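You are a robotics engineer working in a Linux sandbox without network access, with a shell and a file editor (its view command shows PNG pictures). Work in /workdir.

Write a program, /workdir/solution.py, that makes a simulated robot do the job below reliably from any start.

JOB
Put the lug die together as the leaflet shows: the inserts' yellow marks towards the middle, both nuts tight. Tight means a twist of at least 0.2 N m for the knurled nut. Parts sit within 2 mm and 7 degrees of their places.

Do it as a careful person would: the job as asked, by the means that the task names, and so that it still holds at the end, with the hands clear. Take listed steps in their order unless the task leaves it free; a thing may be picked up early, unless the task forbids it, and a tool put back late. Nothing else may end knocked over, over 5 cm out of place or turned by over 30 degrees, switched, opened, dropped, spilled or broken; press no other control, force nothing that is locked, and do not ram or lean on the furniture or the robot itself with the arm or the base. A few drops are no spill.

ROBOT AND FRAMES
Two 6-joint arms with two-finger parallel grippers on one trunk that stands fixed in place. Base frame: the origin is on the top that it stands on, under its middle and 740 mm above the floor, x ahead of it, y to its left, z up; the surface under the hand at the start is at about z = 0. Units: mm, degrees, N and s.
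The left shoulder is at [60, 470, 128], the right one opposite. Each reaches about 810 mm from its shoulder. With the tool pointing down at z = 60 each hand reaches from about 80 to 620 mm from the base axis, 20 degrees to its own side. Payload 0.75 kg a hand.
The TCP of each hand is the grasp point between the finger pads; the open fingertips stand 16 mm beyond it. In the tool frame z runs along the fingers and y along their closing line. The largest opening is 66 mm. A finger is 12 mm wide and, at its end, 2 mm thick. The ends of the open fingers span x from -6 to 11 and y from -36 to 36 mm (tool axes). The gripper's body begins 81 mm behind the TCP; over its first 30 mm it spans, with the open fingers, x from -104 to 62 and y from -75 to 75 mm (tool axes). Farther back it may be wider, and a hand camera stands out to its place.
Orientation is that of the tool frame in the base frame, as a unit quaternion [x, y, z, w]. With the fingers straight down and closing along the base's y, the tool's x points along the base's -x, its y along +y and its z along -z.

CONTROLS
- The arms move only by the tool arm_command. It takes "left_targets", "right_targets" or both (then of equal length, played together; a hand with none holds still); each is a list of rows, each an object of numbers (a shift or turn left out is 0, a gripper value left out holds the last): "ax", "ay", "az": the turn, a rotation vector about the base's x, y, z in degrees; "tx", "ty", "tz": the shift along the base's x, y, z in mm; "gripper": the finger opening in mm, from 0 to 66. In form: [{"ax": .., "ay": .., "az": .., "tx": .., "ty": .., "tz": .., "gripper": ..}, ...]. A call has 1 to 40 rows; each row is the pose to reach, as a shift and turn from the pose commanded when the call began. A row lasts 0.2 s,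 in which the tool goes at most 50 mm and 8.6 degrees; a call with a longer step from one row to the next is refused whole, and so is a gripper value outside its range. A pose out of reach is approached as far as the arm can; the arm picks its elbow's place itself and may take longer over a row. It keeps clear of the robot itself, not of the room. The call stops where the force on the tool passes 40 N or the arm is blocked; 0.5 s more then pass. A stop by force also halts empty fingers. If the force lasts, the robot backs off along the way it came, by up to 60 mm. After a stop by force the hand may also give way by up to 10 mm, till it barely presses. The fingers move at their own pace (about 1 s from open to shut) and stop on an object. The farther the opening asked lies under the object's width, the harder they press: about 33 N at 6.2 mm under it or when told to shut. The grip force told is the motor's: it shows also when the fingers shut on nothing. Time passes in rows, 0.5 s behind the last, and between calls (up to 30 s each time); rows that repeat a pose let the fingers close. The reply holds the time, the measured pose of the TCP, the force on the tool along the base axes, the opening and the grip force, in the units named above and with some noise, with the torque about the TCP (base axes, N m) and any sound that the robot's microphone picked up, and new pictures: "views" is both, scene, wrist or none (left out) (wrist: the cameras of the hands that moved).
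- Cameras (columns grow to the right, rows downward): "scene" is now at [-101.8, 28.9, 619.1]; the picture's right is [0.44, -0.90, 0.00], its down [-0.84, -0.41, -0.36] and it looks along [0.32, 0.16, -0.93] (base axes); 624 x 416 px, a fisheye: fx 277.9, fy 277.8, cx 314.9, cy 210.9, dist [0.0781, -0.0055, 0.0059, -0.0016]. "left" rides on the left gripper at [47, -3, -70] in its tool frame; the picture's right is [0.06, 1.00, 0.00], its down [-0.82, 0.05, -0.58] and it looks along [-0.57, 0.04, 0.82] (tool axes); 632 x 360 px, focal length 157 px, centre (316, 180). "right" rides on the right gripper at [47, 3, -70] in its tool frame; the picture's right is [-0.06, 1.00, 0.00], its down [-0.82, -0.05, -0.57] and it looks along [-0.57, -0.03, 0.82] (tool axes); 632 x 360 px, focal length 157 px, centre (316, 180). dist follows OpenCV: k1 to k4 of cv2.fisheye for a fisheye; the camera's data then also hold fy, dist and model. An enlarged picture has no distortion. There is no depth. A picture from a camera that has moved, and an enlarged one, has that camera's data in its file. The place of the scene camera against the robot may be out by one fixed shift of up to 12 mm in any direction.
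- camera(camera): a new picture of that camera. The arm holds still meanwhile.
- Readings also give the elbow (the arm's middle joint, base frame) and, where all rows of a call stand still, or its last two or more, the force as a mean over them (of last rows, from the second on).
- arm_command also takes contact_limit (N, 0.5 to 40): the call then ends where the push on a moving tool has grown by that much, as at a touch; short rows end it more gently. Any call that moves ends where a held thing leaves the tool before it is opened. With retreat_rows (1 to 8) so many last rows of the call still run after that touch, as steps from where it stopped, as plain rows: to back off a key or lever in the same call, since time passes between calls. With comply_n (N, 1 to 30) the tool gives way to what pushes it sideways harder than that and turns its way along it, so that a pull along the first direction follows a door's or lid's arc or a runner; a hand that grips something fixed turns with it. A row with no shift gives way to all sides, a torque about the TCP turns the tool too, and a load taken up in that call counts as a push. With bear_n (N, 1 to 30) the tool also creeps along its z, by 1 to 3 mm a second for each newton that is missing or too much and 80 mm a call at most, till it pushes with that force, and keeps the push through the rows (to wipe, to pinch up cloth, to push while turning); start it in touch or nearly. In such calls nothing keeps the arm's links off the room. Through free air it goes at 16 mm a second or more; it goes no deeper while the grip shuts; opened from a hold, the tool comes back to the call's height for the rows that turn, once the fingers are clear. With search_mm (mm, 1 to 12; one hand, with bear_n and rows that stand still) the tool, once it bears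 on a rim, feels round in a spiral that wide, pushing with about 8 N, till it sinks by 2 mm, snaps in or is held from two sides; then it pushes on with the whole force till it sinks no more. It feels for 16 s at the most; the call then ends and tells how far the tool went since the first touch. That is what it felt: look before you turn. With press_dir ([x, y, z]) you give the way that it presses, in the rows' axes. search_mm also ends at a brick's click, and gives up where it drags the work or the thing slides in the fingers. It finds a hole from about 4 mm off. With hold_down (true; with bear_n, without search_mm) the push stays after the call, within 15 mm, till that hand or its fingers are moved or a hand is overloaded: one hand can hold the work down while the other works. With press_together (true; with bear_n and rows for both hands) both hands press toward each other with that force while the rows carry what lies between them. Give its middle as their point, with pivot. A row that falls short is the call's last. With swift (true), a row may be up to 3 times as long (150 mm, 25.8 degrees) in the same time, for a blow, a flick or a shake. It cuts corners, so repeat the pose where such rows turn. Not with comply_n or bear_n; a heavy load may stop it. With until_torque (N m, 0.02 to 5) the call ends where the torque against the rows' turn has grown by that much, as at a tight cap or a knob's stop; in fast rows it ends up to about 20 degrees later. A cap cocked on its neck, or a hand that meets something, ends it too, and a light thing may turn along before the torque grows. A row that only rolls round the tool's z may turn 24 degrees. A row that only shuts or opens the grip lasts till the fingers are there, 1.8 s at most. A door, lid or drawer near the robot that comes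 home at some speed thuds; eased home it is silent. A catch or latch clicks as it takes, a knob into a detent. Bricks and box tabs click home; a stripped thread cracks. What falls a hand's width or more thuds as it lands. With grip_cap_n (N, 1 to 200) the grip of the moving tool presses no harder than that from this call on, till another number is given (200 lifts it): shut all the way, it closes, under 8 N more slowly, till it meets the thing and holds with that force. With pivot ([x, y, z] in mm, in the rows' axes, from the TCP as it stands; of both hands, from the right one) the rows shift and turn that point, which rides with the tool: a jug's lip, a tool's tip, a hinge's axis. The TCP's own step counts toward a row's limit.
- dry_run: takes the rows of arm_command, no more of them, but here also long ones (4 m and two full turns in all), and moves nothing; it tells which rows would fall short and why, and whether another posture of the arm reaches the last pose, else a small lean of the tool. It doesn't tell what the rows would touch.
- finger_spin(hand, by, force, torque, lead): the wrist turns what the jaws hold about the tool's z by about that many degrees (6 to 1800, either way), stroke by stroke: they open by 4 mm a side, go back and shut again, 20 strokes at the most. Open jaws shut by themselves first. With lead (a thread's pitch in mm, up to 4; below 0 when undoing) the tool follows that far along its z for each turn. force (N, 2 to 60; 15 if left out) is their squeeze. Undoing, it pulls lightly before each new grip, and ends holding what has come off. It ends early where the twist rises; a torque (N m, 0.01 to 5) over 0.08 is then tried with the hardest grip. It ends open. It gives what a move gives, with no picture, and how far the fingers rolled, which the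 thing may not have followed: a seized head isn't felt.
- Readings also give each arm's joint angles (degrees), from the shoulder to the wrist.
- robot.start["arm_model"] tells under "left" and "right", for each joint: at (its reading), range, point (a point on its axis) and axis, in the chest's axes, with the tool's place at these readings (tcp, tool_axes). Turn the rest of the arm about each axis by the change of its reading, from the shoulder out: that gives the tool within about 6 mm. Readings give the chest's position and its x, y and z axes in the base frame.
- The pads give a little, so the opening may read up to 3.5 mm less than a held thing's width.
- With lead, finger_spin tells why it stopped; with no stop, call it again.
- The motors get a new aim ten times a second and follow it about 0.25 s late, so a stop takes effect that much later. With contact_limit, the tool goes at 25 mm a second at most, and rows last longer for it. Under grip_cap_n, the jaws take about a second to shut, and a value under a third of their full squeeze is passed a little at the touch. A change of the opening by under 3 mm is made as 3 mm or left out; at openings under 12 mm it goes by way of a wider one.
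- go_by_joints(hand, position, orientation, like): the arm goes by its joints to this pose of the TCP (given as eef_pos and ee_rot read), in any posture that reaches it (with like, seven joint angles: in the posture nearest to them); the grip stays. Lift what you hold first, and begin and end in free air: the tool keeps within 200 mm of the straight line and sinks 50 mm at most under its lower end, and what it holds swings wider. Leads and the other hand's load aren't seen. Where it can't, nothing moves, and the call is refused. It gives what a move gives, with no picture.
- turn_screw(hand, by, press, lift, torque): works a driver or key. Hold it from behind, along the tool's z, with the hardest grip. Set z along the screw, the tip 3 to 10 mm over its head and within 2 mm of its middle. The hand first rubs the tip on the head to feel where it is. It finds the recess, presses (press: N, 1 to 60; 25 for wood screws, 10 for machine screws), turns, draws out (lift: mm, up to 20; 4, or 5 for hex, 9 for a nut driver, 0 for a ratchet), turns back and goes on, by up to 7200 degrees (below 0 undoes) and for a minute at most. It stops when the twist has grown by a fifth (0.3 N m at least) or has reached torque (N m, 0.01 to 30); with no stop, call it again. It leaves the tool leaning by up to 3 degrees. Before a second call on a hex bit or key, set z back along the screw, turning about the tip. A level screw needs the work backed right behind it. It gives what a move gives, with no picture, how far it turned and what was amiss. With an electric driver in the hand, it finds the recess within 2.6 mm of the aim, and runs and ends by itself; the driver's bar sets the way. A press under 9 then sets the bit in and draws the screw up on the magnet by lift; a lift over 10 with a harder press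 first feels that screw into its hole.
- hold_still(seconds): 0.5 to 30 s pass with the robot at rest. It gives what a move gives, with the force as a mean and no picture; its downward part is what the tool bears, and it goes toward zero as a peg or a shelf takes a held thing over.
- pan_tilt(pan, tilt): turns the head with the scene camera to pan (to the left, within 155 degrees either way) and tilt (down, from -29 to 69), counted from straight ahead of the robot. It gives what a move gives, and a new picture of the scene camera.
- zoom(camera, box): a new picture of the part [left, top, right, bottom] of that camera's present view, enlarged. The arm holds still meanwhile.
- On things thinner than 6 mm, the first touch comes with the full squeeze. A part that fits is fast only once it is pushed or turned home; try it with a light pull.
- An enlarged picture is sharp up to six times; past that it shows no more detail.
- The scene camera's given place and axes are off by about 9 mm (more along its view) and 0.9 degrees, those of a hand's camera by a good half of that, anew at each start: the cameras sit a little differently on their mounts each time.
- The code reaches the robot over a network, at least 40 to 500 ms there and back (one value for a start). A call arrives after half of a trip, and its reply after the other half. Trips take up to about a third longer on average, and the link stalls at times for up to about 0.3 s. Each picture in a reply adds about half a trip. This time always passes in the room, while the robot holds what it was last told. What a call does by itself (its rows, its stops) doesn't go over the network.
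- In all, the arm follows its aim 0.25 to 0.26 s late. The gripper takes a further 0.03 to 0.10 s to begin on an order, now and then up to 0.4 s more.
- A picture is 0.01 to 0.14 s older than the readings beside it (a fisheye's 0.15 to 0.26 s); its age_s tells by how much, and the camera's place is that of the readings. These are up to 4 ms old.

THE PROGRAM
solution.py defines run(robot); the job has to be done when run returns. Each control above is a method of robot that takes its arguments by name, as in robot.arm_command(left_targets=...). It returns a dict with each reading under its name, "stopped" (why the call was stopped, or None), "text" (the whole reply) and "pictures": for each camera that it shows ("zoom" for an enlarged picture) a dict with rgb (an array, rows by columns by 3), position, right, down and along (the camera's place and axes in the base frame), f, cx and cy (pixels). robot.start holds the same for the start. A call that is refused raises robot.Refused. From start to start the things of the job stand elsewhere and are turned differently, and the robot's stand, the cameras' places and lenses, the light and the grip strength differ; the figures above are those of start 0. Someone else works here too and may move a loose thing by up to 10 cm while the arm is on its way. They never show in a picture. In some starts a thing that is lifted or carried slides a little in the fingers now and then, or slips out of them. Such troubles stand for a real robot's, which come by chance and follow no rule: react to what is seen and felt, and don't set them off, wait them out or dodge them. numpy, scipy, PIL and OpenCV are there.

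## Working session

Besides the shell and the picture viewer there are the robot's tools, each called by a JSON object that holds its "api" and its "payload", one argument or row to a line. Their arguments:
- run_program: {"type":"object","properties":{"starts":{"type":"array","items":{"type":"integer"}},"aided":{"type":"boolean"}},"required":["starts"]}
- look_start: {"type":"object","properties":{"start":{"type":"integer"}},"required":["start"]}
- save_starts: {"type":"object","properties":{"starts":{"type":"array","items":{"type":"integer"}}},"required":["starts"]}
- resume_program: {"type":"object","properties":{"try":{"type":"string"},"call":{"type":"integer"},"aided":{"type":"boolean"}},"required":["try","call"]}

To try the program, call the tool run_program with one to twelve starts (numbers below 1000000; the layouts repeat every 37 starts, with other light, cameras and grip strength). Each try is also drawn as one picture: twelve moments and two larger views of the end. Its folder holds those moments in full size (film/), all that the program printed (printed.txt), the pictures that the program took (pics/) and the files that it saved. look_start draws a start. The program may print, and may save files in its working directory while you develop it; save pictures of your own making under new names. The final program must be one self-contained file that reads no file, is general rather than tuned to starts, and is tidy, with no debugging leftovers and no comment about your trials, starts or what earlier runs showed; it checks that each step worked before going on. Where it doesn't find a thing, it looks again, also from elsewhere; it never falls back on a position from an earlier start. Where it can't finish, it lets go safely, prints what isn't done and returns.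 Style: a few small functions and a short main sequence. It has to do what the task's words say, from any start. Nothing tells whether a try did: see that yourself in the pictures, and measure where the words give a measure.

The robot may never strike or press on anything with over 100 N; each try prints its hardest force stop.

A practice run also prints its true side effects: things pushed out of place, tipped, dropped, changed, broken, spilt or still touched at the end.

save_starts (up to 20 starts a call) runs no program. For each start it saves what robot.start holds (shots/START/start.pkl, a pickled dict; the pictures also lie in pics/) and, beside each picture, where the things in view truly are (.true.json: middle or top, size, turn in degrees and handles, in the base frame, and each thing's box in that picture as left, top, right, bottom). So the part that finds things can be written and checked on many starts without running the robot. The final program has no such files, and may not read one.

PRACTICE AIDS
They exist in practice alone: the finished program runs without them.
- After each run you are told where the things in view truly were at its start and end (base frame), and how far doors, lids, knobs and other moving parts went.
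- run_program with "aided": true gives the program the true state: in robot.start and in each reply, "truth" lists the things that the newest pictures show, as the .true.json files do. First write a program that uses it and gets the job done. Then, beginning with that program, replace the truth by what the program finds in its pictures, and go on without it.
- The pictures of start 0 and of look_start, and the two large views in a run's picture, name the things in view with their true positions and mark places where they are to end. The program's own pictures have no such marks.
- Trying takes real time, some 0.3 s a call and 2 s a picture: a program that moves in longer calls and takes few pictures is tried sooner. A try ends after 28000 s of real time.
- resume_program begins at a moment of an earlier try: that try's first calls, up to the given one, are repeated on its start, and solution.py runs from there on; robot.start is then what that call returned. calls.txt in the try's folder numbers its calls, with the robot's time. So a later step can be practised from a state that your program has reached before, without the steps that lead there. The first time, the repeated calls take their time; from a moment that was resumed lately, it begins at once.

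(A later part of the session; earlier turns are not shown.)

```bash
cd /workdir && cat src/e_job.py
```

```text
# ---------------------------------------------------------------- the job

STUD_TIP, STUD_SHOULDER = 86, 65
THREAD_START, NUT_SEATED = 75, 67   # heights of a nut's underside
PITCH, TIGHT = 1.25, .22            # mm a turn; N m beyond the wrist's friction


@dataclass
class Seat:
    name: str
    place: np.ndarray     # in the base's frame
    ledges: tuple         # heights of the part's underside at which it can catch on the die, highest first
    rubs: tuple = ()      # how widely it may be rubbed about where it catches
    guide: 'Seat' = None  # the seat of the part that has the hole for it
    drop: float = 0       # from how far over its place it is let go; nought: when it rests
    aside: float = 0      # how far short of its place, along its x, it comes down to be slid in
    part: Thing = None

    @property
    def gates(self):
        return np.array(self.ledges) - self.place[2, 3]

    @property
    def home(self):
        """The height over its place under which the part counts as in."""
        return min(self.gates[0] - 3.5, self.drop + 4.5) if self.drop else 3.5


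def leaflet_steps():
    wide, studs = (4, 6, 8), (STUD_TIP, STUD_SHOULDER)
    ejector = Seat('ejector plate', at(z=BASE_TOP), (51,), wide)
    runner = Seat('runner block', at(z=51 + POCKET), (65,), drop=2)
    inserts = [Seat('insert', at(yaw=yaw) @ at(-26.5, 0, 51 + POCKET), (71,), (2, 3, 3), aside=5) for yaw in HALF_TURN]
    return [*[Seat('rail', at(63 * s, 0, BASE_TOP), studs, wide) for s in BOTH], ejector,
            *[Seat('ejector pin', at(x, y, 20), (27,), guide=ejector, drop=2) for x, y in PIN_PLACES],
            *[Seat('spring', at(40.5 * s, 0, 27), (51,), drop=16) for s in BOTH],
            Seat('holder plate', at(z=51), studs, wide), runner, *inserts,
            Seat('sprue cone', at(z=64), (74,), guide=runner, drop=2),
            *[Seat('core pin', insert.place @ at(0, 4.4, 4), (71,), guide=insert, drop=2) for insert in inserts],
            *[Seat('washer', at(63 * s, 0, 65), (STUD_TIP,), drop=11) for s in BOTH],
            *[Seat('nut', at(63 * s, 0, THREAD_START), (STUD_TIP,), wide) for s in BOTH]]


LOOSE = (10, 10, 1.2, .3, .3, 5)
AWKWARD = 20       # the cost beyond which a pose is no good for fine work
HANDY = (150, 0)   # where both hands reach the die best
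TRIES = 7          # for each step


class Cell:
    """The robot and what it knows of the table."""

    def __init__(self, robot):
        self.robot, self.arms = robot, [Arm(robot, side) for side in ('left', 'right')]
        self.things, self.setbacks, self.out = [], [], list(self.arms)
        self.head_error = self.leaflet = None
        self.standing = [shape.points() for shape in ROBOT]

    @property
    def fixtures(self):
        return np.vstack(self.standing)

    @property
    def laden(self):
        return [arm for arm in self.arms if arm.load]

    def named(self, name):
        stock = [guest for thing in self.things if thing.name in STOCK for guest in thing.guests]
        return [thing for thing in self.things + stock if thing.name == name]

    @property
    def base(self):
        for thing in self.named('die base'):
            return thing
        raise Trouble('the die base is not in sight')

    def obstacles(self, near, but=None):
        points = [apply(part.pose, part.kind.shape.points()) for thing in self.things
                  for part in [thing, *thing.guests] if part is not but]
        points = np.vstack([self.fixtures, *points])
        return points[norm(points[:, :2] - near[:2, 3], axis=1) < 260]

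    def shyness(self, pose):
        """A cost for trying again what has gone wrong before."""
        return sum(max(0, 10 - norm(between(pose, setback)) / 4) for setback in self.setbacks)

    def park(self, keep=None):
        for arm in self.out:
            if arm is not keep:
                arm.travel(at(330, 450 * arm.sign, 260) @ DOWN, self.fixtures)
        self.out = [keep] if keep else []

    def register(self, view):
        """Learns the head camera's error and where the leaflet and the walls stand."""
        error = head_camera_error(view)
        view.pose = error @ view.pose
        self.leaflet, self.head_error = find_leaflet(view), error
        walls = [WALL.moved(at(self.leaflet[0, 3] + BEHIND_LEAFLET)), WALL.moved(at(300, LEFT_WALL, 0, 90))]
        self.standing += [shape.points() for shape in (LEAFLET.moved(self.leaflet), *walls)]

    def look_round(self):
        """The things on the mat; the head turns for another look while any are missing."""
        die = next((thing for thing in self.named('die base') if thing.guests), None)
        taken = [part.name for part in ([die, *die.guests] if die else []) + [arm.load[0] for arm in self.laden]]
        wanted = {name: KINDS[name].count - sum(map(taken.count, STATES[name])) for name in STATES if KINDS[name].face}
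        maps = []
        for pan in (0, 12, -12):
            with suppress(Trouble):
                view = photograph_table(self.robot, pan)
                if self.head_error is None:
                    self.register(view)
                else:
                    view.pose = self.head_error @ view.pose
                maps.append(read_table(view, self.leaflet, wanted, die))
                if len(maps[-1]) == sum(wanted.values()) + bool(die):
                    break
        if not maps:
            raise Trouble('the leaflet or the die is not in sight')
        return max(maps, key=len)

    def survey(self):
        self.park()
        things = self.look_round()
        for k, thing in enumerate(things):
            for known in self.named(thing.name) if thing.name in STOCK else ():
                turned_round = known.place[:2, 0] @ thing.place[:2, 0] < 0
                known.place, things[k] = thing.place @ at(yaw=180 * turned_round), known
        self.things = things + [thing for thing in self.things if not thing.kind.face]

    def scout(self, name):
        """Searches the mat patch by patch with the hands' cameras, for a part that the head camera does not show."""
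        for arm, x, y in product(self.arms, (390, 250, 110), (120, 350)) if KINDS[name].face else ():
            self.park(arm)
            patch = at(x, y * arm.sign)
            arm.travel(arm.drawn_in(patch @ at(35, 0, 200) @ DOWN, 580), self.fixtures, gripper=66)
            view = from_above([arm.look(apply(patch, corners(0, 150, 240)), 15)])
            warmth = warmth_on_mat(view, self.leaflet)
            for thing in self.things:
                blank(warmth, view, thing.shape, thing.pose)
            found = find_parts(view, warmth, name, 1)
            if found:
                self.things += found
                return found
        raise Trouble(f'no {name} is in sight')

    def vantages(self, arm, point, distance):
        """Poses of the empty hand from which its camera sees the point."""
        points = self.obstacles(at(*point))
        poses = [at(*point, yaw) @ frame(turn=lean) @ DOWN @ frame((5, 0, -distance))
                 for yaw in range(0, 360, 30) for lean in ((0, 0, 0), (28, 0, 0), (-28, 0, 0), (0, 28, 0), (0, -28, 0))]
        return [pose for pose in poses if min(arm.slack(pose), arm.slack(raised(pose, 30))) > 10
                and arm.body(66).distance(apply(inv(pose), points)) > 22]

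    def calibrate(self, arm):
        """Fits the arm's errors to views of one large part from well spread postures."""
        self.park(arm)
        options = [(thing, self.vantages(arm, thing.pose[:3, 3] + (0, 0, 30), 125))
                   for thing in self.things if thing.kind.large]
        thing, poses = max(options, key=lambda option: min(len(option[1]), 16) - self.shyness(option[0].pose) / 2)
        points = self.obstacles(thing.pose)
        insights = [arm.insight(arm.joints(pose)) for pose in poses]
        known, sightings, misses = np.diag(1 / ERROR_DOUBT ** 2), [], 0
        while len(sightings) < 8 and misses < 4 and poses:
            first = not sightings
            k = np.argmax([arm.body(66).distance(apply(inv(pose), points)) - 100 * pose[2, 2] for pose in poses] if first
                          else [np.linalg.slogdet(known + insight)[1] for insight in insights])
            arm.travel(raised(poses.pop(k), 30 * first), self.fixtures, gripper=66)
            insight, reach = insights.pop(k), (45, 35, 25)[min(2, len(sightings))]
            view = arm.look(apply(thing.pose, thing.shape.points()), reach * .5)
            pose, met = view.find(thing.shape, thing.pose, (15, 15, 15, 4, 4, 6), reach, .8)
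            misses = 0 if met > .65 else misses + 1
            if not misses:
                known += insight
                sightings.append((arm.q, inv(view.pose) @ pose))
                arm.learn(sightings, thing.pose)
        if len(sightings) < 8 or np.median(np.abs(arm.misfit(arm.error, sightings, thing.pose))) > 1.8:
            arm.error = np.zeros(15)
            self.setbacks.append(thing.pose)
            raise Trouble(f'the {arm.side} arm cannot be calibrated')

    # ------------------------------------------------------------ choosing how to take hold

    def best_turn(self, arm, part, pose, grasp, points, mass):
        """The cost and pose of the best of the part's equal turns for handling it there."""
        body, options = PALM + fingers(part.kind.opening(grasp)), [(np.inf, pose)]
        for turn in part.kind.turns:
            tool = pose @ at(yaw=turn) @ grasp
            slack = min(arm.slack(tool), arm.slack(raised(tool, part.kind.hover)))
            if slack > 0:
                above = points[points[:, 2] > apply(tool, (PAD, 0, TIP))[2] - 1]
                room, q = body.distance(apply(inv(tool), above)), arm.joints(tool)
                if room > .3:
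                    stretch, strain = max(0, norm(arm.stretch(raised(tool, 40))) - 520), max(0, arm.strain(q, mass) - EASY)
                    cost = (14 / min(room, 12) + 20 / min(slack + 2, 30) + stretch ** 2 / 250 + 25 * strain ** 2
                            + 5 * max(0, 4 - arm.foot_room(q)) + abs(q[5]) / 300 + self.shyness(tool))
                    options.append((cost, pose @ at(yaw=turn)))
        return min(options, key=lambda option: option[0])

    def plan(self, part, pose, detour=False):
        """The best (cost, arm, grasp, part's turned pose) for moving the part to pose, or for righting it."""
        pose = part.pose if part.kind.righted and not detour else pose
        here, there = self.obstacles(part.pose, part), self.obstacles(pose, part)
        best = (np.inf, None, None, None)
        for (lean, grasp), arm in product(part.kind.grasps(detour), self.arms):
            if abs(lean) / 5 + 3 < best[0]:
                cost, source = self.best_turn(arm, part, part.pose, grasp, here, part.kind.mass / 2)
                more = self.best_turn(arm, part, pose, grasp, there, part.kind.mass)[0] if cost < best[0] else np.inf
                if more < AWKWARD and cost + more + abs(lean) / 5 < best[0]:
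                    best = cost + more + abs(lean) / 5, arm, grasp, source
        return best

    def clearance_test(self, part):
        """A function that tells whether the part, at a pose on the mat, keeps clear of all else."""
        taken = np.zeros((1200, 1200), 'u1')
        others = [apply(thing.pose, thing.shape.points()) for thing in self.things if thing is not part]
        for points in others + self.standing:
            hull = cv2.convexHull((points[:, :2] + 600).astype('i4'))
            cv2.polylines(cv2.fillConvexPoly(taken, hull, 1), [hull], True, 1, 24)
        outline = part.kind.shape.points()
        return lambda pose: not taken[tuple(np.clip(apply(pose, outline)[:, 1::-1] + 600, 0, 1199).astype(int).T)].any()

    def free_spots(self, part, onward=None):
        """Poses for the part on the mat between the arms, from which it can be brought to onward."""
        clear = self.clearance_test(part)
        places = sorted(product(range(70, 400, 15), range(-240, 241, 15)),
                        key=lambda xy: np.hypot(xy[0] - 60, abs(xy[1]) + 470))
        for (x, y), yaw in product(places, (0,) if part.kind.turns is ROUND else (0, 90, 30, 120, 60, 150)):
            spot = at(x, y, 0, yaw)
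            if clear(spot) and (onward is None or self.plan(Thing(part.name, spot), onward)[1]):
                yield spot

    # ------------------------------------------------------------ looking

    def locate(self, arm, thing, near=None, enough=.55):
        """Looks at a thing on the mat (near: only round this point); gives its pose and the view."""
        points = apply(thing.pose, thing.shape.points())
        if near is not None:
            shown = apply(thing.pose, arm.sight(arm.q).visible(thing.shape, thing.pose)[0])
            order = np.argsort(norm(shown - near, axis=1))
            points = shown[order[:max(250, len(order) // 2)]] if len(shown) else points
        fits = []
        for reach, yaws, least in ((5, (0,), enough), (25, range(-9, 10, 3), enough - .13)):
            view = arm.look(points, reach + 2)
            fits.append((*view.fit(thing.shape, thing.pose, LOOSE, reach, yaws), view))
            pose, met, view = max(fits, key=lambda fit: fit[1])
            if met > least:
                thing.place = level(pose)
                return pose, view
        raise Trouble(f'the {thing.name} is not where it was')

    def inspect(self, arm, part):
        """The pose of a loose part from a close look, which may show that it lies otherwise than it seemed."""
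        if lies_flat(part.pose) and not part.kind.righted:
            with suppress(Trouble):
                return self.locate(arm, part, enough=.7)[0]
        view = arm.look(apply(part.pose, part.shape.points()), 20)
        states = next(names for names in STATES.values() if part.name in names)
        fits = [(*view.fit(KINDS[name].shape, level(part.pose) @ at(yaw=yaw), LOOSE, 15), name)
                for name, yaw in product(states, range(-160, 181, 20)) if abs(yaw) * len(KINDS[name].turns) <= 180]
        if not lies_flat(part.pose):
            fits.append((*view.find(part.shape, part.pose, PROPPED, 15, .8), part.name))
        pose, met, name = max(fits, key=lambda fit: fit[1])
        if met < (.68 if KINDS[name].mass else .55):
            raise Trouble(f'the {part.name} is not where it was')
        part.name, part.kind, part.place = name, KINDS[name], pose
        return pose

    def locate_guest(self, view, host_pose, part, sigma):
        """Refines where a part sits in its host, in a view of the host."""
        others = sum((g.kind.shape.moved(g.place) for g in part.host.guests if g is not part), part.host.kind.shape)
        blockers, view.blockers = view.blockers, view.blockers + [(others, host_pose)]
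        pose, met = view.fit(part.kind.shape, host_pose @ part.place, sigma, 2.5)
        view.blockers = blockers
        return inv(host_pose) @ pose, met

    def check_hold(self, arm):
        """Looks at how the part lies in the fingers, allowing for it to have slid or swung."""
< truncated lines 278-341 >
...se in poses[1:]
                             if arm.slack(pose) > 0 and arm.strain(arm.joints(pose), arm.mass) < STRAINED
                             and arm.body().distance(apply(inv(pose), points)) > 6]
        counts = [len(arm.sight(arm.joints(pose)).visible(base.shape, base.pose)[0]) for pose in poses]
        return next(pose for pose, count in zip(poses, counts) if count >= min(250, .8 * max(counts)))

    def aim_at(self, arm, seat, turn):
        """Looks at the held part and the die; gives the pose that the part has in its seat."""
        arm.travel(self.viewpoint(arm, self.base.pose @ seat.place @ turn @ inv(arm.load[1]), seat), self.fixtures)
        self.check_hold(arm)
        pose, view = self.locate(arm, self.base, apply(self.base.pose, seat.place[:3, 3]))
        place = seat.place
        if seat.guide:
            guide = seat.guide.part
            guide.place = level(self.locate_guest(view, pose, guide, (.4, .4, .05, .05, .05, .5))[0], guide.place[2, 3])
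            place = guide.place @ inv(seat.guide.place) @ place
        return pose @ place @ turn

    def put_in(self, arm, seat, turn):
        """Tries with a fresh aim each time; a part that jams on its studs is set level there instead."""
        part, jammed = arm.load[0], False
        seat.part = part
        for offset in (0, 0), (0, 0), (1, 0), (-1, 0), (0, .8), (0, -.8), (1.8, 0), (-1.8, 0):
            if jammed:
                self.check_hold(arm)
                goal = target @ inv(arm.load[1])
                arm.move(raised(goal, arm.miss(goal)[2] + 4))
            else:
                target = self.aim_at(arm, seat, turn) @ at(*offset)
                goal = target @ inv(arm.load[1])
                approach(arm, goal, seat)
            part.host, part.place = self.base, seat.place
            height = work_in(arm, goal, seat)
            if height < seat.home:
                self.base.guests.append(part)
                return let_go(arm)
            jammed = height < seat.gates[0] - 8
            if not jammed:
                arm.move(raised(goal, seat.gates[0] + 14))
        raise Trouble(f'the {seat.name} does not go in')

    def shows_seated(self, arm, seat):
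        pose, view = self.locate(arm, self.base, apply(self.base.pose, seat.place[:3, 3]))
        place, met = self.locate_guest(view, pose, seat.part, (1, 1, 1, 1, 1, 2))
        off = between(seat.place, place)
        return met > .47 and norm(off[:3]) < 2.6 and norm(off[3:5]) < 6

    def is_seated(self, seat):
        """Looks whether the part is in its seat: from where the hand is, and in doubt from elsewhere."""
        if self.out and self.shows_seated(self.out[0], seat):
            return True
        point = apply(self.base.pose, seat.place[:3, 3])
        arm, poses = max(((arm, self.vantages(arm, point, 85)) for arm in self.arms), key=lambda pair: len(pair[1]))
        self.park(arm)
        for pose in poses[::len(poses) // 4 + 1]:
            arm.travel(pose, self.fixtures, gripper=66)
            if self.shows_seated(arm, seat):
                return True
        return False

    def put_down(self, arm, onward=None):
        """Sets the held part on the mat, where it can be picked up again."""
        part, held = arm.load
        for spot in self.free_spots(part, onward):
            cost, pose = self.best_turn(arm, part, spot, inv(held), self.obstacles(spot), arm.mass)
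            if cost < AWKWARD:
                goal = pose @ inv(held)
                arm.travel(raised(goal, part.kind.hover), self.fixtures)
                arm.sink(goal, -9, (2,))
                part.host, part.place = None, level(arm.tool() @ held)
                self.things.append(part)
                return let_go(arm)
        raise Trouble(f'there is no place to set the {part.name} down')

    def fetch(self, name, pose):
        """Picks up the part that is easiest to bring to pose, if need be by way of the mat."""
        parts = self.named(name) or [thing for thing in self.things if thing.name in STATES[name]] or self.scout(name)
        parts.sort(key=lambda part: norm(part.pose[:3, 3] - pose[:3, 3]))
        best, part = min(((self.plan(part, pose), part) for part in parts[:2]), key=lambda pair: pair[0][0])
        hard = best[0] >= (np.inf if part.kind.tips < 0 else 2 * AWKWARD)
        for spot in islice(self.free_spots(part, pose), 60 * hard):
            detour = self.plan(part, spot, detour=True)
            if detour[1]:
                best = detour if detour[0] + 5 < best[0] else best
                break
        _, arm, *how = best
        if not arm:
            raise Trouble(f'the {name} is out of reach')
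        self.pick(arm, part, *how)

    def bring(self, seat):
        pose = self.base.pose @ raised(seat.place, seat.drop)
        for _ in range(6):
            if not self.laden:
                self.fetch(seat.name, pose)
            for arm in self.laden:
                self.park(arm)
                part, held = arm.load
                cost, target = self.best_turn(arm, part, pose, inv(held), self.obstacles(pose), arm.mass)
                if cost < AWKWARD + 10 and part.kind.span(held) == part.kind.width and part.name == seat.name:
                    return self.put_in(arm, seat, inv(pose) @ target)
                arm.load = righted(part, held)
                self.put_down(arm, pose)
        raise Trouble(f'the {seat.name} cannot be brought to the die')

    def fill(self, seat):
        if seat.part not in self.base.guests:
            self.bring(seat)
        if not self.is_seated(seat):
            self.base.guests.remove(seat.part)
            raise Trouble(f'the {seat.name} has not stayed in its place')

    # ------------------------------------------------------------ the die's own place

    def tracks(self):
        """Clear ways to pull the base straight by a stud, as lists of its poses with that stud ahead."""
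        clear = self.clearance_test(self.base)
        for end, bearing in product(HALF_TURN, range(-50, 51, 2)):
            track = [self.base.pose @ at(yaw=end)]
            way = (track[0] @ at(yaw=bearing))[:3, 0]
            while len(track) < 30:
                swing = at(63) @ at(yaw=5 * way @ track[-1][:3, 1]) @ at(-63)
                track = [*track, frame(10 * way) @ track[-1] @ swing]
                if clear(track[-1]):
                    yield track
                elif len(track) > 3:
                    break

    def tow(self, start, end):
        """Pulls the base from one pose towards the other, with a finger behind the stud that goes ahead."""
        holds = [at(63, 0, 36, 90 * s) @ DOWN @ at(-PAD, 0, -TIP) for s in BOTH]
        arm, hold = max(product(self.arms, holds), key=lambda how: min(how[0].slack(pose @ how[1]) for pose in (start, end)))
        self.park(arm)
        self.base.place = start
        arm.travel(raised(start @ hold, 80), self.fixtures, gripper=17)
        grip = self.locate(arm, self.base, enough=.7)[0] @ hold
        arm.move(raised(grip, 66))
        if arm.sink(grip) > 4:
            raise Trouble('the fingers do not get round the stud')
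        arm.grip(0)
        arm.nudge(*np.linspace((0, 0, 6, 0, 0, 0), between(grip, raised(end @ hold, 14)), 30))
        self.base.place = level(arm.tool() @ inv(hold))
        arm.nudge(-5 * end[:3, 0])
        arm.grip(17)
        arm.lift(80)
        self.locate(arm, self.base, enough=.7)

    def draw_die_near(self):
        """Pulls the bare base to the middle if the washers cannot be brought to it straight from their rest."""
        studs = [self.base.pose @ at(63 * s, 0, 76) for s in BOTH]
        if all(self.plan(washer, stud)[0] < 15 for washer, stud in zip(self.named('washer'), studs)):
            return
        for _ in range(6):
            track = min(self.tracks(), key=lambda track: norm(track[-1][:2, 3] - HANDY) + 4 * len(track), default=[])
            if len(track) < 4:
                return
            self.tow(track[0], track[:8][-1])

    # ------------------------------------------------------------ tightening

    def free_arc(self, arm, nut, grip):
        """The longest run of the last joint's angles at which the open hand round the nut touches nothing."""
        if norm(arm.stretch(raised(grip, 50))) > 600 or arm.elbow_room(arm.joints(raised(grip, 50))) < 0:
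            return []
        q, points, hand = arm.joints(grip), self.obstacles(grip, nut), arm.body(nut.kind.opening())
        arcs = groupby(range(-160 * arm.sign, 161 * arm.sign, 10 * arm.sign),
                       lambda angle: hand.distance(apply(inv(arm.tool(np.r_[q[:5], angle])), points)) > 4)
        return max((list(arc)[::-1] for free, arc in arcs if free), key=len, default=[])

    def tighten(self, seat):
        """Takes the arm that has most room to the nut, runs it down, and looks that it is down."""
        nut, over = seat.part, at(*seat.place[:2, 3], NUT_SEATED + 13.5) @ DOWN @ at(z=-TIP)
        arcs = {arm: self.free_arc(arm, nut, self.base.pose @ over) for arm in self.arms}
        arm = max(arcs, key=lambda arm: min(len(arcs[arm]), 25) * 20 - norm(arm.stretch(nut.pose @ DOWN)))
        if len(arcs[arm]) < 5:
            raise Trouble('there is no room to turn the nut')
        first, *_, last = arcs[arm]
        self.park(arm)
        arm.travel(raised(rolled(arm, self.base.pose @ over, first), 46), self.fixtures, gripper=nut.kind.opening())
        grip = rolled(arm, self.locate(arm, self.base, nut.pose[:3, 3])[0] @ over, first)
        arm.move(raised(grip, 36))
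        torque = run_down(arm, nut, grip, first, last)
        arm.lift(46)
        nut.place = seat.place = level(seat.place, NUT_SEATED)
        if not self.is_seated(seat):
            raise Trouble('the nut is not down on its washer')
        print(f'A nut is tight at {torque:.2f} N m')

    # ------------------------------------------------------------ troubles

    def recover(self):
        """Lifts the hands clear, notes what has slipped out of them, and maps the table anew."""
        for arm in self.out:
            if arm.load:
                arm.grip(0)
                part, held = arm.load
                if not arm.grips(part, held):
                    arm.load = None
                    if part.host:
                        part.host.guests.append(part)  # it may have dropped into the holes that it was over
            if not arm.load:
                arm.grip(min(66, arm.gap + 10))
            arm.lift(40)
        self.survey()

    def attempt(self, step, *details):
        for attempt in range(1, TRIES + 1):
            try:
                if attempt > 1:
                    self.recover()
                return step(*details)
            except Exception as trouble:
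                if attempt == TRIES:
                    raise
                print(f'Trying again: {trouble}')

    def leave(self):
        """Sets down what is still held and takes the hands clear."""
        for arm in self.laden:
            self.put_down(arm)
        self.park()


def righted(part, held):
    """The load, a stage nearer to upright if it is a fallen part and the hand can lean far enough for that."""
    if part.kind.righted and (held @ part.kind.stage)[2, 2] < -.66:
        return Thing(part.kind.righted, at()), held @ part.kind.stage
    return part, held


def approach(arm, goal, seat):
    """Brings the load over its seat, if need be from the side, so that it pushes a loose neighbour away."""
    way = (goal @ arm.load[1])[:2, 0]
    start = at(*way * -seat.aside) @ goal
    arm.move(raised(start, max(seat.gates[0] + 12, arm.miss(goal)[2])))
    if seat.aside:
        arm.sink(start, seat.gates[0] - 3, seat.gates)
        arm.slide(goal, way, seat.gates[0] - 2)


def work_in(arm, goal, seat):
    """Lowers the load into its seat, rubbing it about where it is held up; gives the height that is left."""
    for radius in (*seat.rubs, 0):
        height = arm.sink(goal, seat.drop or -6, seat.gates)
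        if height < seat.home or not radius:
            return height
        arm.rub(radius)


def let_go(arm):
    """Opens the fingers and lifts them clear."""
    (part, held), arm.load = arm.load, None
    arm.grip(part.kind.opening(held))
    arm.lift(part.kind.hover)


def rolled(arm, pose, angle):
    """The pose turned about its z so that the last joint stands at this angle."""
    return arm.tool(np.r_[arm.joints(pose)[:5], angle])


def centre(arm, goal, within):
    for _ in range(3):
        if norm(arm.miss(goal)) > within:
            arm.move(goal)


def take_nut(arm, nut, grip):
    centre(arm, grip, 1.2)
    arm.grip(0)
    if not arm.grips(nut):
        raise Trouble('the nut was not gripped')


def wring(arm, nut, grip):
    """Twists the nut on in short steps, from three grips spread over a tooth of its knurl; gives the top torque."""
    torques = []
    for _ in range(3):
        take_nut(arm, nut, rolled(arm, grip, arm.q[5]) @ at(-2))
        for _ in range(3):
            arm.roll(arm.q[5] - 4.5 * arm.sign)
            torques.append(arm.torque)
        arm.grip(nut.kind.opening())
    return max(torques)


def run_down(arm, nut, seated_grip, first, last):
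    """Strokes from the wrist angle first to last, until the nut bears and takes the full twist; gives that twist."""
    friction, grip = [.05], raised(seated_grip, nut.place[2, 3] - NUT_SEATED)
    arm.sink(grip)
    for _ in range(3500 // abs(last - first) + 6):
        take_nut(arm, nut, grip)
        arm.nudge((0, 0, -4))
        bears = arm.roll(last, 9, until_torque=.12)
        friction += [] if bears else [arm.torque]
        nut.place = level(nut.place, max(NUT_SEATED, nut.place[2, 3] - PITCH * abs(arm.q[5] - first) / 360))
        grip = raised(seated_grip, nut.place[2, 3] - NUT_SEATED)
        arm.nudge((0, 0, 4))
        arm.grip(nut.kind.opening())
        centre(arm, rolled(arm, grip, arm.q[5]), 3.5)
        arm.roll(first)
        if bears:
            torque = wring(arm, nut, grip) - np.median(friction)
            if torque > TIGHT:
                return torque
            arm.roll(first)
    raise Trouble('the nut does not get tight')


def run(robot):
    cell, seats = Cell(robot), leaflet_steps()
    steps = [('find the parts', cell.survey),
             *[(f'calibrate the {arm.side} arm', cell.calibrate, arm) for arm in cell.arms],
             ('bring the die base within reach', cell.draw_die_near),
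             *[(f'put in the {seat.name}', cell.fill, seat) for seat in seats],
             *[('tighten the nut', cell.tighten, seat) for seat in seats[-2:]]]
    try:
        while steps:
            cell.attempt(*steps[0][1:])
            steps.pop(0)
    except Exception as trouble:
        print(f'Stopped: {trouble}. Not done:', '; '.join(step[0] for step in steps))
    try:
        cell.attempt(cell.leave)
    except Exception as trouble:
        print(f'The hands are not clear: {trouble}')
```

```bash
cd /workdir && sed -n 275,345p src/e_job.py; (timeout 900 python3 t2.py > t2.out 2>&1 &) ; cat t2.py
```

```text
    def check_hold(self, arm):
        """Looks at how the part lies in the fingers, allowing for it to have slid or swung."""
        part, held = arm.load
        if not arm.grips(part, held):
            raise Trouble(f'the {part.name} has slipped out')
        tool, pads = arm.tool(), at(PAD, 0, TIP - 4)
        view = arm.look(apply(tool @ held, part.kind.shape.points()), 6)
        view.blockers = [(fingers(part.kind.width + 1.5, .4), tool)]
        fits = []
        for slide, swing in product((0, 2, 4, 6, 9, -2, -4), (0, 4, -4, 9, -9)):
            guess = tool @ pads @ frame(turn=(0, swing, 0)) @ inv(pads) @ held @ at(z=-slide)
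            sigma = (1, .7, 1, .3, 2, .4) if slide or swing else (1, .7, .4, .3, 1, .4)
            pose, met = view.fit(part.kind.shape, guess, sigma)
            aside = norm(untwist(inv(guess) @ pose)[:2])
            fits.append((met - .08 * bool(slide or swing) - .008 * (abs(slide) + abs(swing)) - .03 * aside ** 2, pose))
        arm.load = part, inv(tool) @ max(fits, key=lambda fit: fit[0])[1]

    # ------------------------------------------------------------ handling

    def sight_grasp(self, arm, part):
        """The pose of a part that is to be picked up, from a close look."""
        if not part.host:
            return self.inspect(arm, part)
        pose, view = self.locate(arm, part.host, part.pose[:3, 3], .68)
        place, met = self.locate_guest(view, pose, part, (.4, .4, .2, .4, .4, 1))
        if met < .4:
            raise Trouble(f'the {part.name} is not in the {part.host.name}')
        return pose @ place

    def pick(self, arm, part, grasp, source):
        """Takes the part up, unless a close look shows that it needs another grasp."""
        self.park(arm)
        self.setbacks.append(source @ grasp)
        kind, turn = part.kind, inv(part.pose) @ source
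        arm.travel(arm.above(source @ grasp, kind.hover), self.fixtures, gripper=kind.opening(grasp))
        pose = self.sight_grasp(arm, part)
        goal = pose @ turn @ grasp
        if part.kind is not kind or norm(between(source @ grasp, goal)[3:]) > 15 or arm.slack(goal) < -3:
            return
        arm.move(arm.above(goal, kind.hover - 6))
        if arm.at_foot(goal):
            arm.move(raised(goal, 4))
        if arm.sink(goal) > 4:
            raise Trouble(f'the fingers do not get round the {part.name}')
        arm.grip(0)
        if not arm.grips(part, grasp):
            raise Trouble(f'the {part.name} was not gripped')
        self.setbacks.clear()
        x, _, z = apply(inv(arm.tool()), pose[:3, 3])
        lean = untwist(inv(arm.tool()) @ goal)[4]
        held = frame(turn=(0, lean, 0)) @ inv(grasp)
        held[:3, 3] = x, 0, z
        (part.host.guests if part.host else self.things).remove(part)
        arm.load = part, held
        if arm.strain(arm.q, arm.mass) > STRAINED:
            return arm.heave()
        arm.lift(kind.hover)

    def viewpoint(self, arm, goal, seat):
        """A tool pose over the die from which enough of it shows past the held part."""
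        base, points = self.base, self.obstacles(goal)
        poses = [raised(goal, seat.gates[0] + 14)]
        high = raised(poses[0], STUD_TIP - seat.ledges[0])
        poses += [frame(goal[:3, :2] @ shift * (1, 1, 0)) @ high
                  for shift in ((-35, 0), (0, 60), (0, -60), (-70, 0), (0, 90), (0, -90))]
        poses = poses[:1] + [pose for pose in poses[1:]
                             if arm.slack(pose) > 0 and arm.strain(arm.joints(pose), arm.mass) < STRAINED
                             and arm.body().distance(apply(inv(pose), points)) > 6]
        counts = [len(arm.sight(arm.joints(pose)).visible(base.shape, base.pose)[0]) for pose in poses]
        return next(pose for pose, count in zip(poses, counts) if count >= min(250, .8 * max(counts)))
from mp import *
from multiprocessing import Pool
def one(a):
    s,f=a; v=getmap(f)
    try:
        e=head_camera_error(v); v.pose=e@v.pose; leaf=find_leaflet(v)
        w=warmth_on_mat(v,leaf); out=[]; n=0
        for name,count in WANT.items():
            if not count: continue
            if name in FALLEN:
                up=sorted(candidates(v,w,name,ON_MAT),key=lambda c:-c[0])
                fl=sorted([c for st in FALLEN[name] for c in candidates(v,w,st,ON_MAT)],key=lambda c:-c[0])
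                ups=[]
                for m,t in up:
                    if all(norm(t.pose[:3,3]-o.pose[:3,3])>12 for _,o in ups): ups.append((m,t))
                out.append(name+' '+' '.join('%.2f'%m for m,_ in ups[:3])+' | '+' '.join('%.2f(%d)'%(m,min(norm(t.pose[:3,3]-o.pose[:3,3]) for _,o in ups[:2])) for m,t in fl[:2]))
            th=find_parts(v,w,name,count); n+=len(th); out+=['WRONG '+t.name for t in th if t.kind.righted]
        return s,n,' ; '.join(out)
    except Exception as x: return s,repr(x)
cv2.setNumThreads(1)
M=first_maps(); print(len(M))
with Pool(2) as p:
    for r in p.imap(one,list(M.items())): print(*r,flush=True)
```

```bash
cd /workdir && cat src/c_vision.py
```

```text
# ---------------------------------------------------------------- fitting shapes to pictures

def camera_pose(picture):
    pose = frame(picture['position'])
    u, _, v = np.linalg.svd(np.c_[picture['right'], picture['down'], picture['along']])
    pose[:3, :3] = u @ v
    return pose


class View:
    """A pinhole picture, its camera's pose, and the (shape, pose) pairs that may block the sight."""

    def __init__(self, picture, pose, blockers=()):
        self.rgb, self.f, self.pose, self.blockers = picture['rgb'], picture['f'], pose, list(blockers)
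        self.centre = np.array([picture['cx'], picture['cy']]) - .5
        self.gradients = {}

    def project(self, points):
        local = apply(inv(self.pose), points)
        return local[..., :2] / np.maximum(local[..., 2:], 1e-3) * self.f + self.centre

    def ground(self, pixel, z):
        ray = self.pose[:3, :3] @ np.r_[(pixel - self.centre) / self.f, 1]
        return self.pose[:3, 3] + ray * (z - self.pose[2, 3]) / ray[2]

    def contrast(self, pixels, normals, blur):
        """Edge strength across each normal, at a row of pixels for each."""
        if blur not in self.gradients:
            image = cv2.GaussianBlur(np.log(self.rgb.astype('f4') + 30), (0, 0), blur)
            self.gradients[blur] = [cv2.Sobel(image, cv2.CV_32F, *order, scale=2500 * blur).astype('i2')
                                    for order in ((1, 0), (0, 1))]
        gx, gy = (cv2.remap(g, pixels.astype('f4'), None, cv2.INTER_LINEAR) for g in self.gradients[blur])
        nx, ny = normals.T.astype('f4')[..., None, None] / 500
        return np.maximum(norm(gx * nx + gy * ny, axis=2) - .7 * norm(gx * ny - gy * nx, axis=2), 0)

    def visible(self, shape, pose):
        """The shape's edge points that show, with their pixels and the edges' normals there."""
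        eye = self.pose[:3, 3]
        edges = shape.outline(apply(inv(pose), eye))
        pixels = self.project(apply(pose, edges[:, :3]))
        keep = ((pixels > 3) & (pixels < np.array(self.rgb.shape[1::-1]) - 4)).all(1)
        for other, place in [(shape, pose), *self.blockers]:
            keep[keep] = ~other.hides(apply(inv(place) @ pose, edges[keep, :3]), apply(inv(place), eye))
        edges, pixels = edges[keep], pixels[keep]
        along = self.project(apply(pose, edges[:, :3] + .1 * edges[:, 3:])) - pixels
        return edges[:, :3], pixels, along[:, ::-1] * (1, -1) / (norm(along, axis=1, keepdims=True) + 1e-9)

    def nearest_edges(self, pixels, normals, reach):
        """For each pixel, the offset along its normal to an edge of the picture, and a weight."""
        t = np.linspace(-reach, reach, 2 * int(min(reach * 1.5, 20)) + 1)
        g = self.contrast(pixels[:, None] + t[:, None] * normals[:, None], normals, 1.0 if reach < 7 else 1.5)
        peak = (g[:, 1:-1] >= g[:, :-2]) & (g[:, 1:-1] > g[:, 2:])
        k = np.argmax(peak * g[:, 1:-1] / (g[:, 1:-1] + 2.5) * np.exp(-1.5 * (t[1:-1] / reach) ** 2), 1)
        i = np.arange(len(k))
        a, b, c = g[i, k], g[i, k + 1], g[i, k + 2]
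        offset = t[k + 1] + (t[1] - t[0]) * np.clip((a - c) / np.minimum(2 * (a - 2 * b + c), -1e-6), -.5, .5)
        return offset, peak[i, k] * np.clip((b - .4) / 2, 0, 1)

    def sweep(self, shape, pose, reach, yaws=(0,)):
        """Slides the shape in its plane by up to reach mm; gives the pose that meets most edges."""
        scale = self.f / apply(inv(self.pose), pose[:3, 3])[2]
        blur = max(1.5, round(reach * scale / 16))
        steps = np.arange(-reach, reach + .01, blur / scale)
        slides = np.array([(x, y, 0) for x, y in product(steps, steps) if np.hypot(x, y) <= reach])
        best, found = -1, pose
        for guess in (pose @ at(yaw=yaw) for yaw in yaws):
            points, _, normals = self.visible(shape, guess)
            if len(points) < 5:
                continue
            thin = slice(None, None, max(1, len(points) // 150))
            g = self.contrast(self.project(apply(guess, points[thin, None] + slides)), normals[thin], blur)
            score = (g / (g + 2.5)).mean(0) * (1 - .15 * (norm(slides, axis=1) / reach) ** 2)
            if score.max() > best:
                best, found = score.max(), guess @ at(*slides[score.argmax()])
        return found

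    def fit(self, shape, prior, sigma, reach=0, yaws=(0,)):
        """The shape's pose near a prior (sigma: its doubt in the shape's axes), and the share of edges met."""
        pose = self.sweep(shape, prior, reach, yaws) if reach else prior
        belief = np.diag(1 / np.square(sigma))
        grain = max(1, self.f / norm(pose[:3, 3] - self.pose[:3, 3]) / 4.5)
        for span in np.array([12, 8, 6, 4, 3, 3]) * grain:
            points, pixels, normals = self.visible(shape, pose)
            if len(points) < 5:
                return prior, 0.0
            offset, weight = self.nearest_edges(pixels, normals, span)
            slope = np.stack([((self.project(apply(pose @ twist(d * .01), points)) - pixels) * normals).sum(1) * 100
                              for d in np.eye(6)], 1)
            pull, step = belief @ untwist(inv(pose) @ prior), np.zeros(6)
            for scale in (span / 2, span / 3, span / 4, span / 4):
                w = weight / (1 + ((offset - slope @ step) / max(scale, .8 * grain)) ** 2) / max(2.5, span / 2 / grain) ** 2
                step = np.linalg.solve(slope.T @ (slope * w[:, None]) + belief, slope.T @ (w * offset) + pull)
            pose = pose @ twist(step)
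        return pose, np.mean(weight * (np.abs(offset - slope @ step) < 1.5 * grain))

    def find(self, shape, prior, sigma, reach, enough):
        """Fits from guesses scattered round the prior until enough of the edges are met."""
        scatter, best = np.random.default_rng(0), (prior, 0.0)
        for attempt in range(12):
            guess = prior @ twist(scatter.normal(size=6) * sigma * .5 * (attempt > 0))
            pose, _ = self.fit(shape, guess, sigma, reach, np.linspace(-.6, .6, 3) * sigma[5])
            best = max(best, self.fit(shape, pose, sigma, 3), key=lambda fit: fit[1])
            if best[1] > enough:
                break
        return best


# ---------------------------------------------------------------- mapping the table with the head camera

MAP_SCALE, MAP_FAR, MAP_NEAR, MAP_SIDE, MAT_NEAR = 1.5, 660, -120, 500, -80
ON_MAT, NEAR_MAT, PROPPED = (20, 20, .05, .02, .02, 10), (20, 20, 20, 1, 1, 10), (15, 15, 12, 10, 10, 8)


def fisheye_pixel(picture, point):
    local = apply(inv(camera_pose(picture)), point)
    angle = np.arctan2(norm(local[:2]), local[2])
    angle *= 1 + sum(k * angle ** (2 * i + 2) for i, k in enumerate(picture['dist']))
    return np.array([picture['cx'], picture['cy']]) + picture['f'] * angle * local[:2] / norm(local[:2])


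def photograph_table(robot, pan):
    """A map of the mat from enlarged pictures of the head camera."""
    whole = robot.pan_tilt(pan=pan, tilt=64)['pictures']['scene']
    tiles, size = [], np.array(whole['rgb'].shape[1::-1])
    for x, y in product((20, 230, 480), (-340, -110, 110, 350)):
        u, v = np.clip(fisheye_pixel(whole, (x, y, 0)), 53, size - 53).astype(int).tolist()
        tiles.append(robot.zoom(camera='scene', box=[u - 53, v - 53, u + 53, v + 53])['pictures']['zoom'])
    return from_above([View(tile, camera_pose(tile)) for tile in tiles])


def from_above(tiles):
    """Views from one place, joined into one that looks straight down."""
    x, y, z = tiles[0].pose[:3, 3]
    rgb = np.zeros((int((MAP_FAR - MAP_NEAR) * MAP_SCALE), int(2 * MAP_SIDE * MAP_SCALE), 3), 'u1')
    view = View(dict(rgb=rgb, f=z * MAP_SCALE, cx=(MAP_SIDE - y) * MAP_SCALE, cy=(MAP_FAR - x) * MAP_SCALE),
                at(x, y, z, 90) @ DOWN)
    square = corners(0, z / 2, z / 2, x + z / 2, y)
    for tile in tiles:
        warp = cv2.getPerspectiveTransform(tile.project(square).astype('f4'), view.project(square).astype('f4'))
        cv2.warpPerspective(tile.rgb, warp, rgb.shape[1::-1], rgb, cv2.INTER_LINEAR, cv2.BORDER_TRANSPARENT)
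    return view


def warmth_of(view):
    """Log of red over blue, counted from the mat's."""
    logs = np.log(cv2.GaussianBlur(view.rgb.astype('f4'), (0, 0), 1) + 8)
    shown = cv2.erode(cv2.dilate(view.rgb.max(2), np.ones((15, 15), 'u1')), np.ones((27, 27), 'u1')) > 0
    warmth = logs[..., 0] - logs[..., 2]
    return (warmth - np.median(warmth[shown][::31])) * shown


def blank(warmth, view, shape, pose, margin=2):
    hull = cv2.convexHull(np.clip(view.project(apply(pose, shape.points())), -9999, 9999).astype('i4'))
    cv2.fillConvexPoly(warmth, hull, 0)
    cv2.polylines(warmth, [hull], True, 0, int(2 * margin * MAP_SCALE))


def find_leaflet(view):
    """The pose of the leaflet's foot: the near side of the one patch that is wider than any part."""
    wide = cv2.morphologyEx((warmth_of(view) > .3).astype('u1'), cv2.MORPH_OPEN, np.ones((160, 160), 'u1'))
    wide[view.project((200, 0, 0))[1].astype(int):] = 0
    hull = cv2.approxPolyDP(cv2.convexHull(cv2.findNonZero(wide)), 8, True)[:, 0] if wide.any() else []
    points = [view.ground(pixel, 0) for pixel in hull]
    sides = [sorted((points[i - 1], b), key=lambda p: p[1]) for i, b in enumerate(points) if norm(points[i - 1] - b) > 300]
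    if not sides:
        raise Trouble('the leaflet is not in sight')
    a, b = min(sides, key=lambda side: side[0][0] + side[1][0])
    guess = at(*(a + b) / 2, np.degrees(np.arctan2(a[0] - b[0], b[1] - a[1])))
    return level(view.fit(LEAFLET_RIM, guess, (20, 60, .05, .02, .02, 5), 70, range(-4, 5, 2))[0])


def warmth_on_mat(view, leaflet):
    """The warmth picture of the mat alone, without the leaflet and the robot, which has nothing blue on it."""
    warmth = warmth_of(view)
    blue = np.minimum(warmth, 0)
    wall = cv2.morphologyEx((warmth > .3).astype('u1'), cv2.MORPH_OPEN, np.ones((1, 400), 'u1'))
    warmth[wall > 0] = 0
    for shape in ROBOT:
        blank(warmth, view, shape, at(), 5)
    warmth = np.where(blue < 0, blue, warmth)
    blank(warmth, view, LEAFLET, leaflet, 6)
    warmth[int(view.project((MAT_NEAR, 0, 0))[1]):] = 0
    return warmth


def likely_places(view, warmth, kind):
    """Poses, best first, at which a patch of the kind's size and colour shows."""
    length, width, z = kind.face
    shrink = int(np.clip(width / 8, 1, 4))
    scale = view.f / (view.pose[2, 3] - z) / shrink
    patch = cv2.resize(((warmth > kind.tone[0]) & (warmth < kind.tone[1])).astype('f4'), None,
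                       fx=1 / shrink, fy=1 / shrink, interpolation=cv2.INTER_AREA)
    half = int((np.hypot(length, width) / 2 + 6 + length / 25) * scale)
    v, u = np.mgrid[-half:half + 1, -half:half + 1] / scale
    best, yaws = np.zeros_like(patch), np.zeros(patch.shape, 'u1')
    for yaw in (0,) if kind.turns is ROUND else range(0, 180, 6):
        cos, sin = np.cos(np.radians(yaw)), np.sin(np.radians(yaw))
        out = np.hypot(u, v) - width / 2 if kind.turns is ROUND else np.maximum(
            np.abs(v * cos + u * sin) - length / 2, np.abs(u * cos - v * sin) - width / 2)
        inside, around = out < 0, np.abs(out - 3.5 - length / 25) < 2
        score = cv2.filter2D(patch, -1, (inside / inside.sum() - around / around.sum()).astype('f4'))
        yaws[score > best] = yaw
        best = np.maximum(best, score)
    for _ in range(kind.count + 4):
        _, score, _, (u, v) = cv2.minMaxLoc(best)
        if score < .5:
            return
        yield at(*view.ground((np.array([u, v]) + .5) * shrink - .5, z)[:2], 0, yaws[v, u]), score
        cv2.circle(best, (u, v), int(max(width, 14) * .8 * scale), 0, -1)


def candidates(view, warmth, name, doubt):
    """Things of this kind that the view may show, each with its merit."""
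    kind = KINDS[name]
    yaws = (0,) if kind.turns is ROUND else (-4, -2, 0, 2, 4)
    flips = range(0, 360, 15 if kind.righted else 180) if kind.turns is ONE_WAY else (0,)
    for (guess, score), flip in product(likely_places(view, warmth, kind), flips):
        pose, met = view.fit(kind.shape, guess @ at(yaw=flip), doubt, 3 + kind.face[0] / 10 + 3 * bool(kind.righted), yaws)
        if score + met > 1.42 and met > .55:
            yield score + met - .12 * bool(kind.righted or doubt is PROPPED), Thing(name, pose)


def find_parts(view, warmth, name, count, doubt=ON_MAT):
    """Up to count parts of this kind, upright, fallen or propped; they are blanked out of the warmth picture."""
    fits, found = [fit for state in STATES[name] for fit in candidates(view, warmth, state, doubt)], []
    if KINDS[name].mass and doubt is ON_MAT:
        fits += [fit for fit in candidates(view, warmth, name, PROPPED) if not lies_flat(fit[1].pose)]
    for _, thing in sorted(fits, key=lambda fit: -fit[0]):
        apart = all(norm(thing.pose[:3, 3] - other.pose[:3, 3]) > max(thing.kind.face[1], 10) for other in found)
        if apart and len(found) < count:
            found.append(thing)
            blank(warmth, view, thing.shape, thing.pose)
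    return found


def head_camera_error(view):
    """The correction that puts the large parts flat on the mat and the pole's foot at the origin."""
    warmth = warmth_on_mat(view, find_leaflet(view))
    spots = np.array([thing.pose[:3, 3] for name, kind in KINDS.items() if kind.large
                      for thing in find_parts(view, warmth, name, 1, NEAR_MAT)])
    if len(spots) < 3:
        raise Trouble('the large parts are not in sight')
    rows = np.r_[np.c_[spots[:, :2], np.ones(len(spots))], np.diag([80, 80, .1])]
    slope_x, slope_y, height = np.linalg.lstsq(rows, np.r_[spots[:, 2], 0, 0, 0], rcond=None)[0]
    flatten = frame((0, 0, -height), np.degrees([-slope_y, slope_x, 0]))
    foot, met = view.fit(POLE_FOOT, inv(flatten), ON_MAT, 30)
    return frame(-apply(flatten, foot[:3, 3]) * (1, 1, 0) * (met > .4)) @ flatten


def follow_die(view, warmth, die):
    """Finds the partly built die again, near where it was."""
    fits = []
    for reach, yaws in ((4, (0,)), (110, range(-24, 25, 4))):
        pose, _ = view.fit(die.shape, die.pose, ON_MAT, reach, yaws)
        fits.append(view.fit(die.shape, pose, ON_MAT, 8, (-2, 0, 2)))
    pose, met = max(fits, key=lambda fit: fit[1])
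    if met < .33:
        raise Trouble('the die is not in sight')
    die.place = level(pose)
    blank(warmth, view, die.shape, die.pose)
    return die


def read_table(view, leaflet, wanted, die=None):
    """The things on the mat; wanted tells how many of each kind to look for."""
    warmth = warmth_on_mat(view, leaflet)
    things = [follow_die(view, warmth, die)] if die else []
    for name, count in wanted.items():
        things += find_parts(view, warmth, name, count) if count > 0 else []
    return things
```

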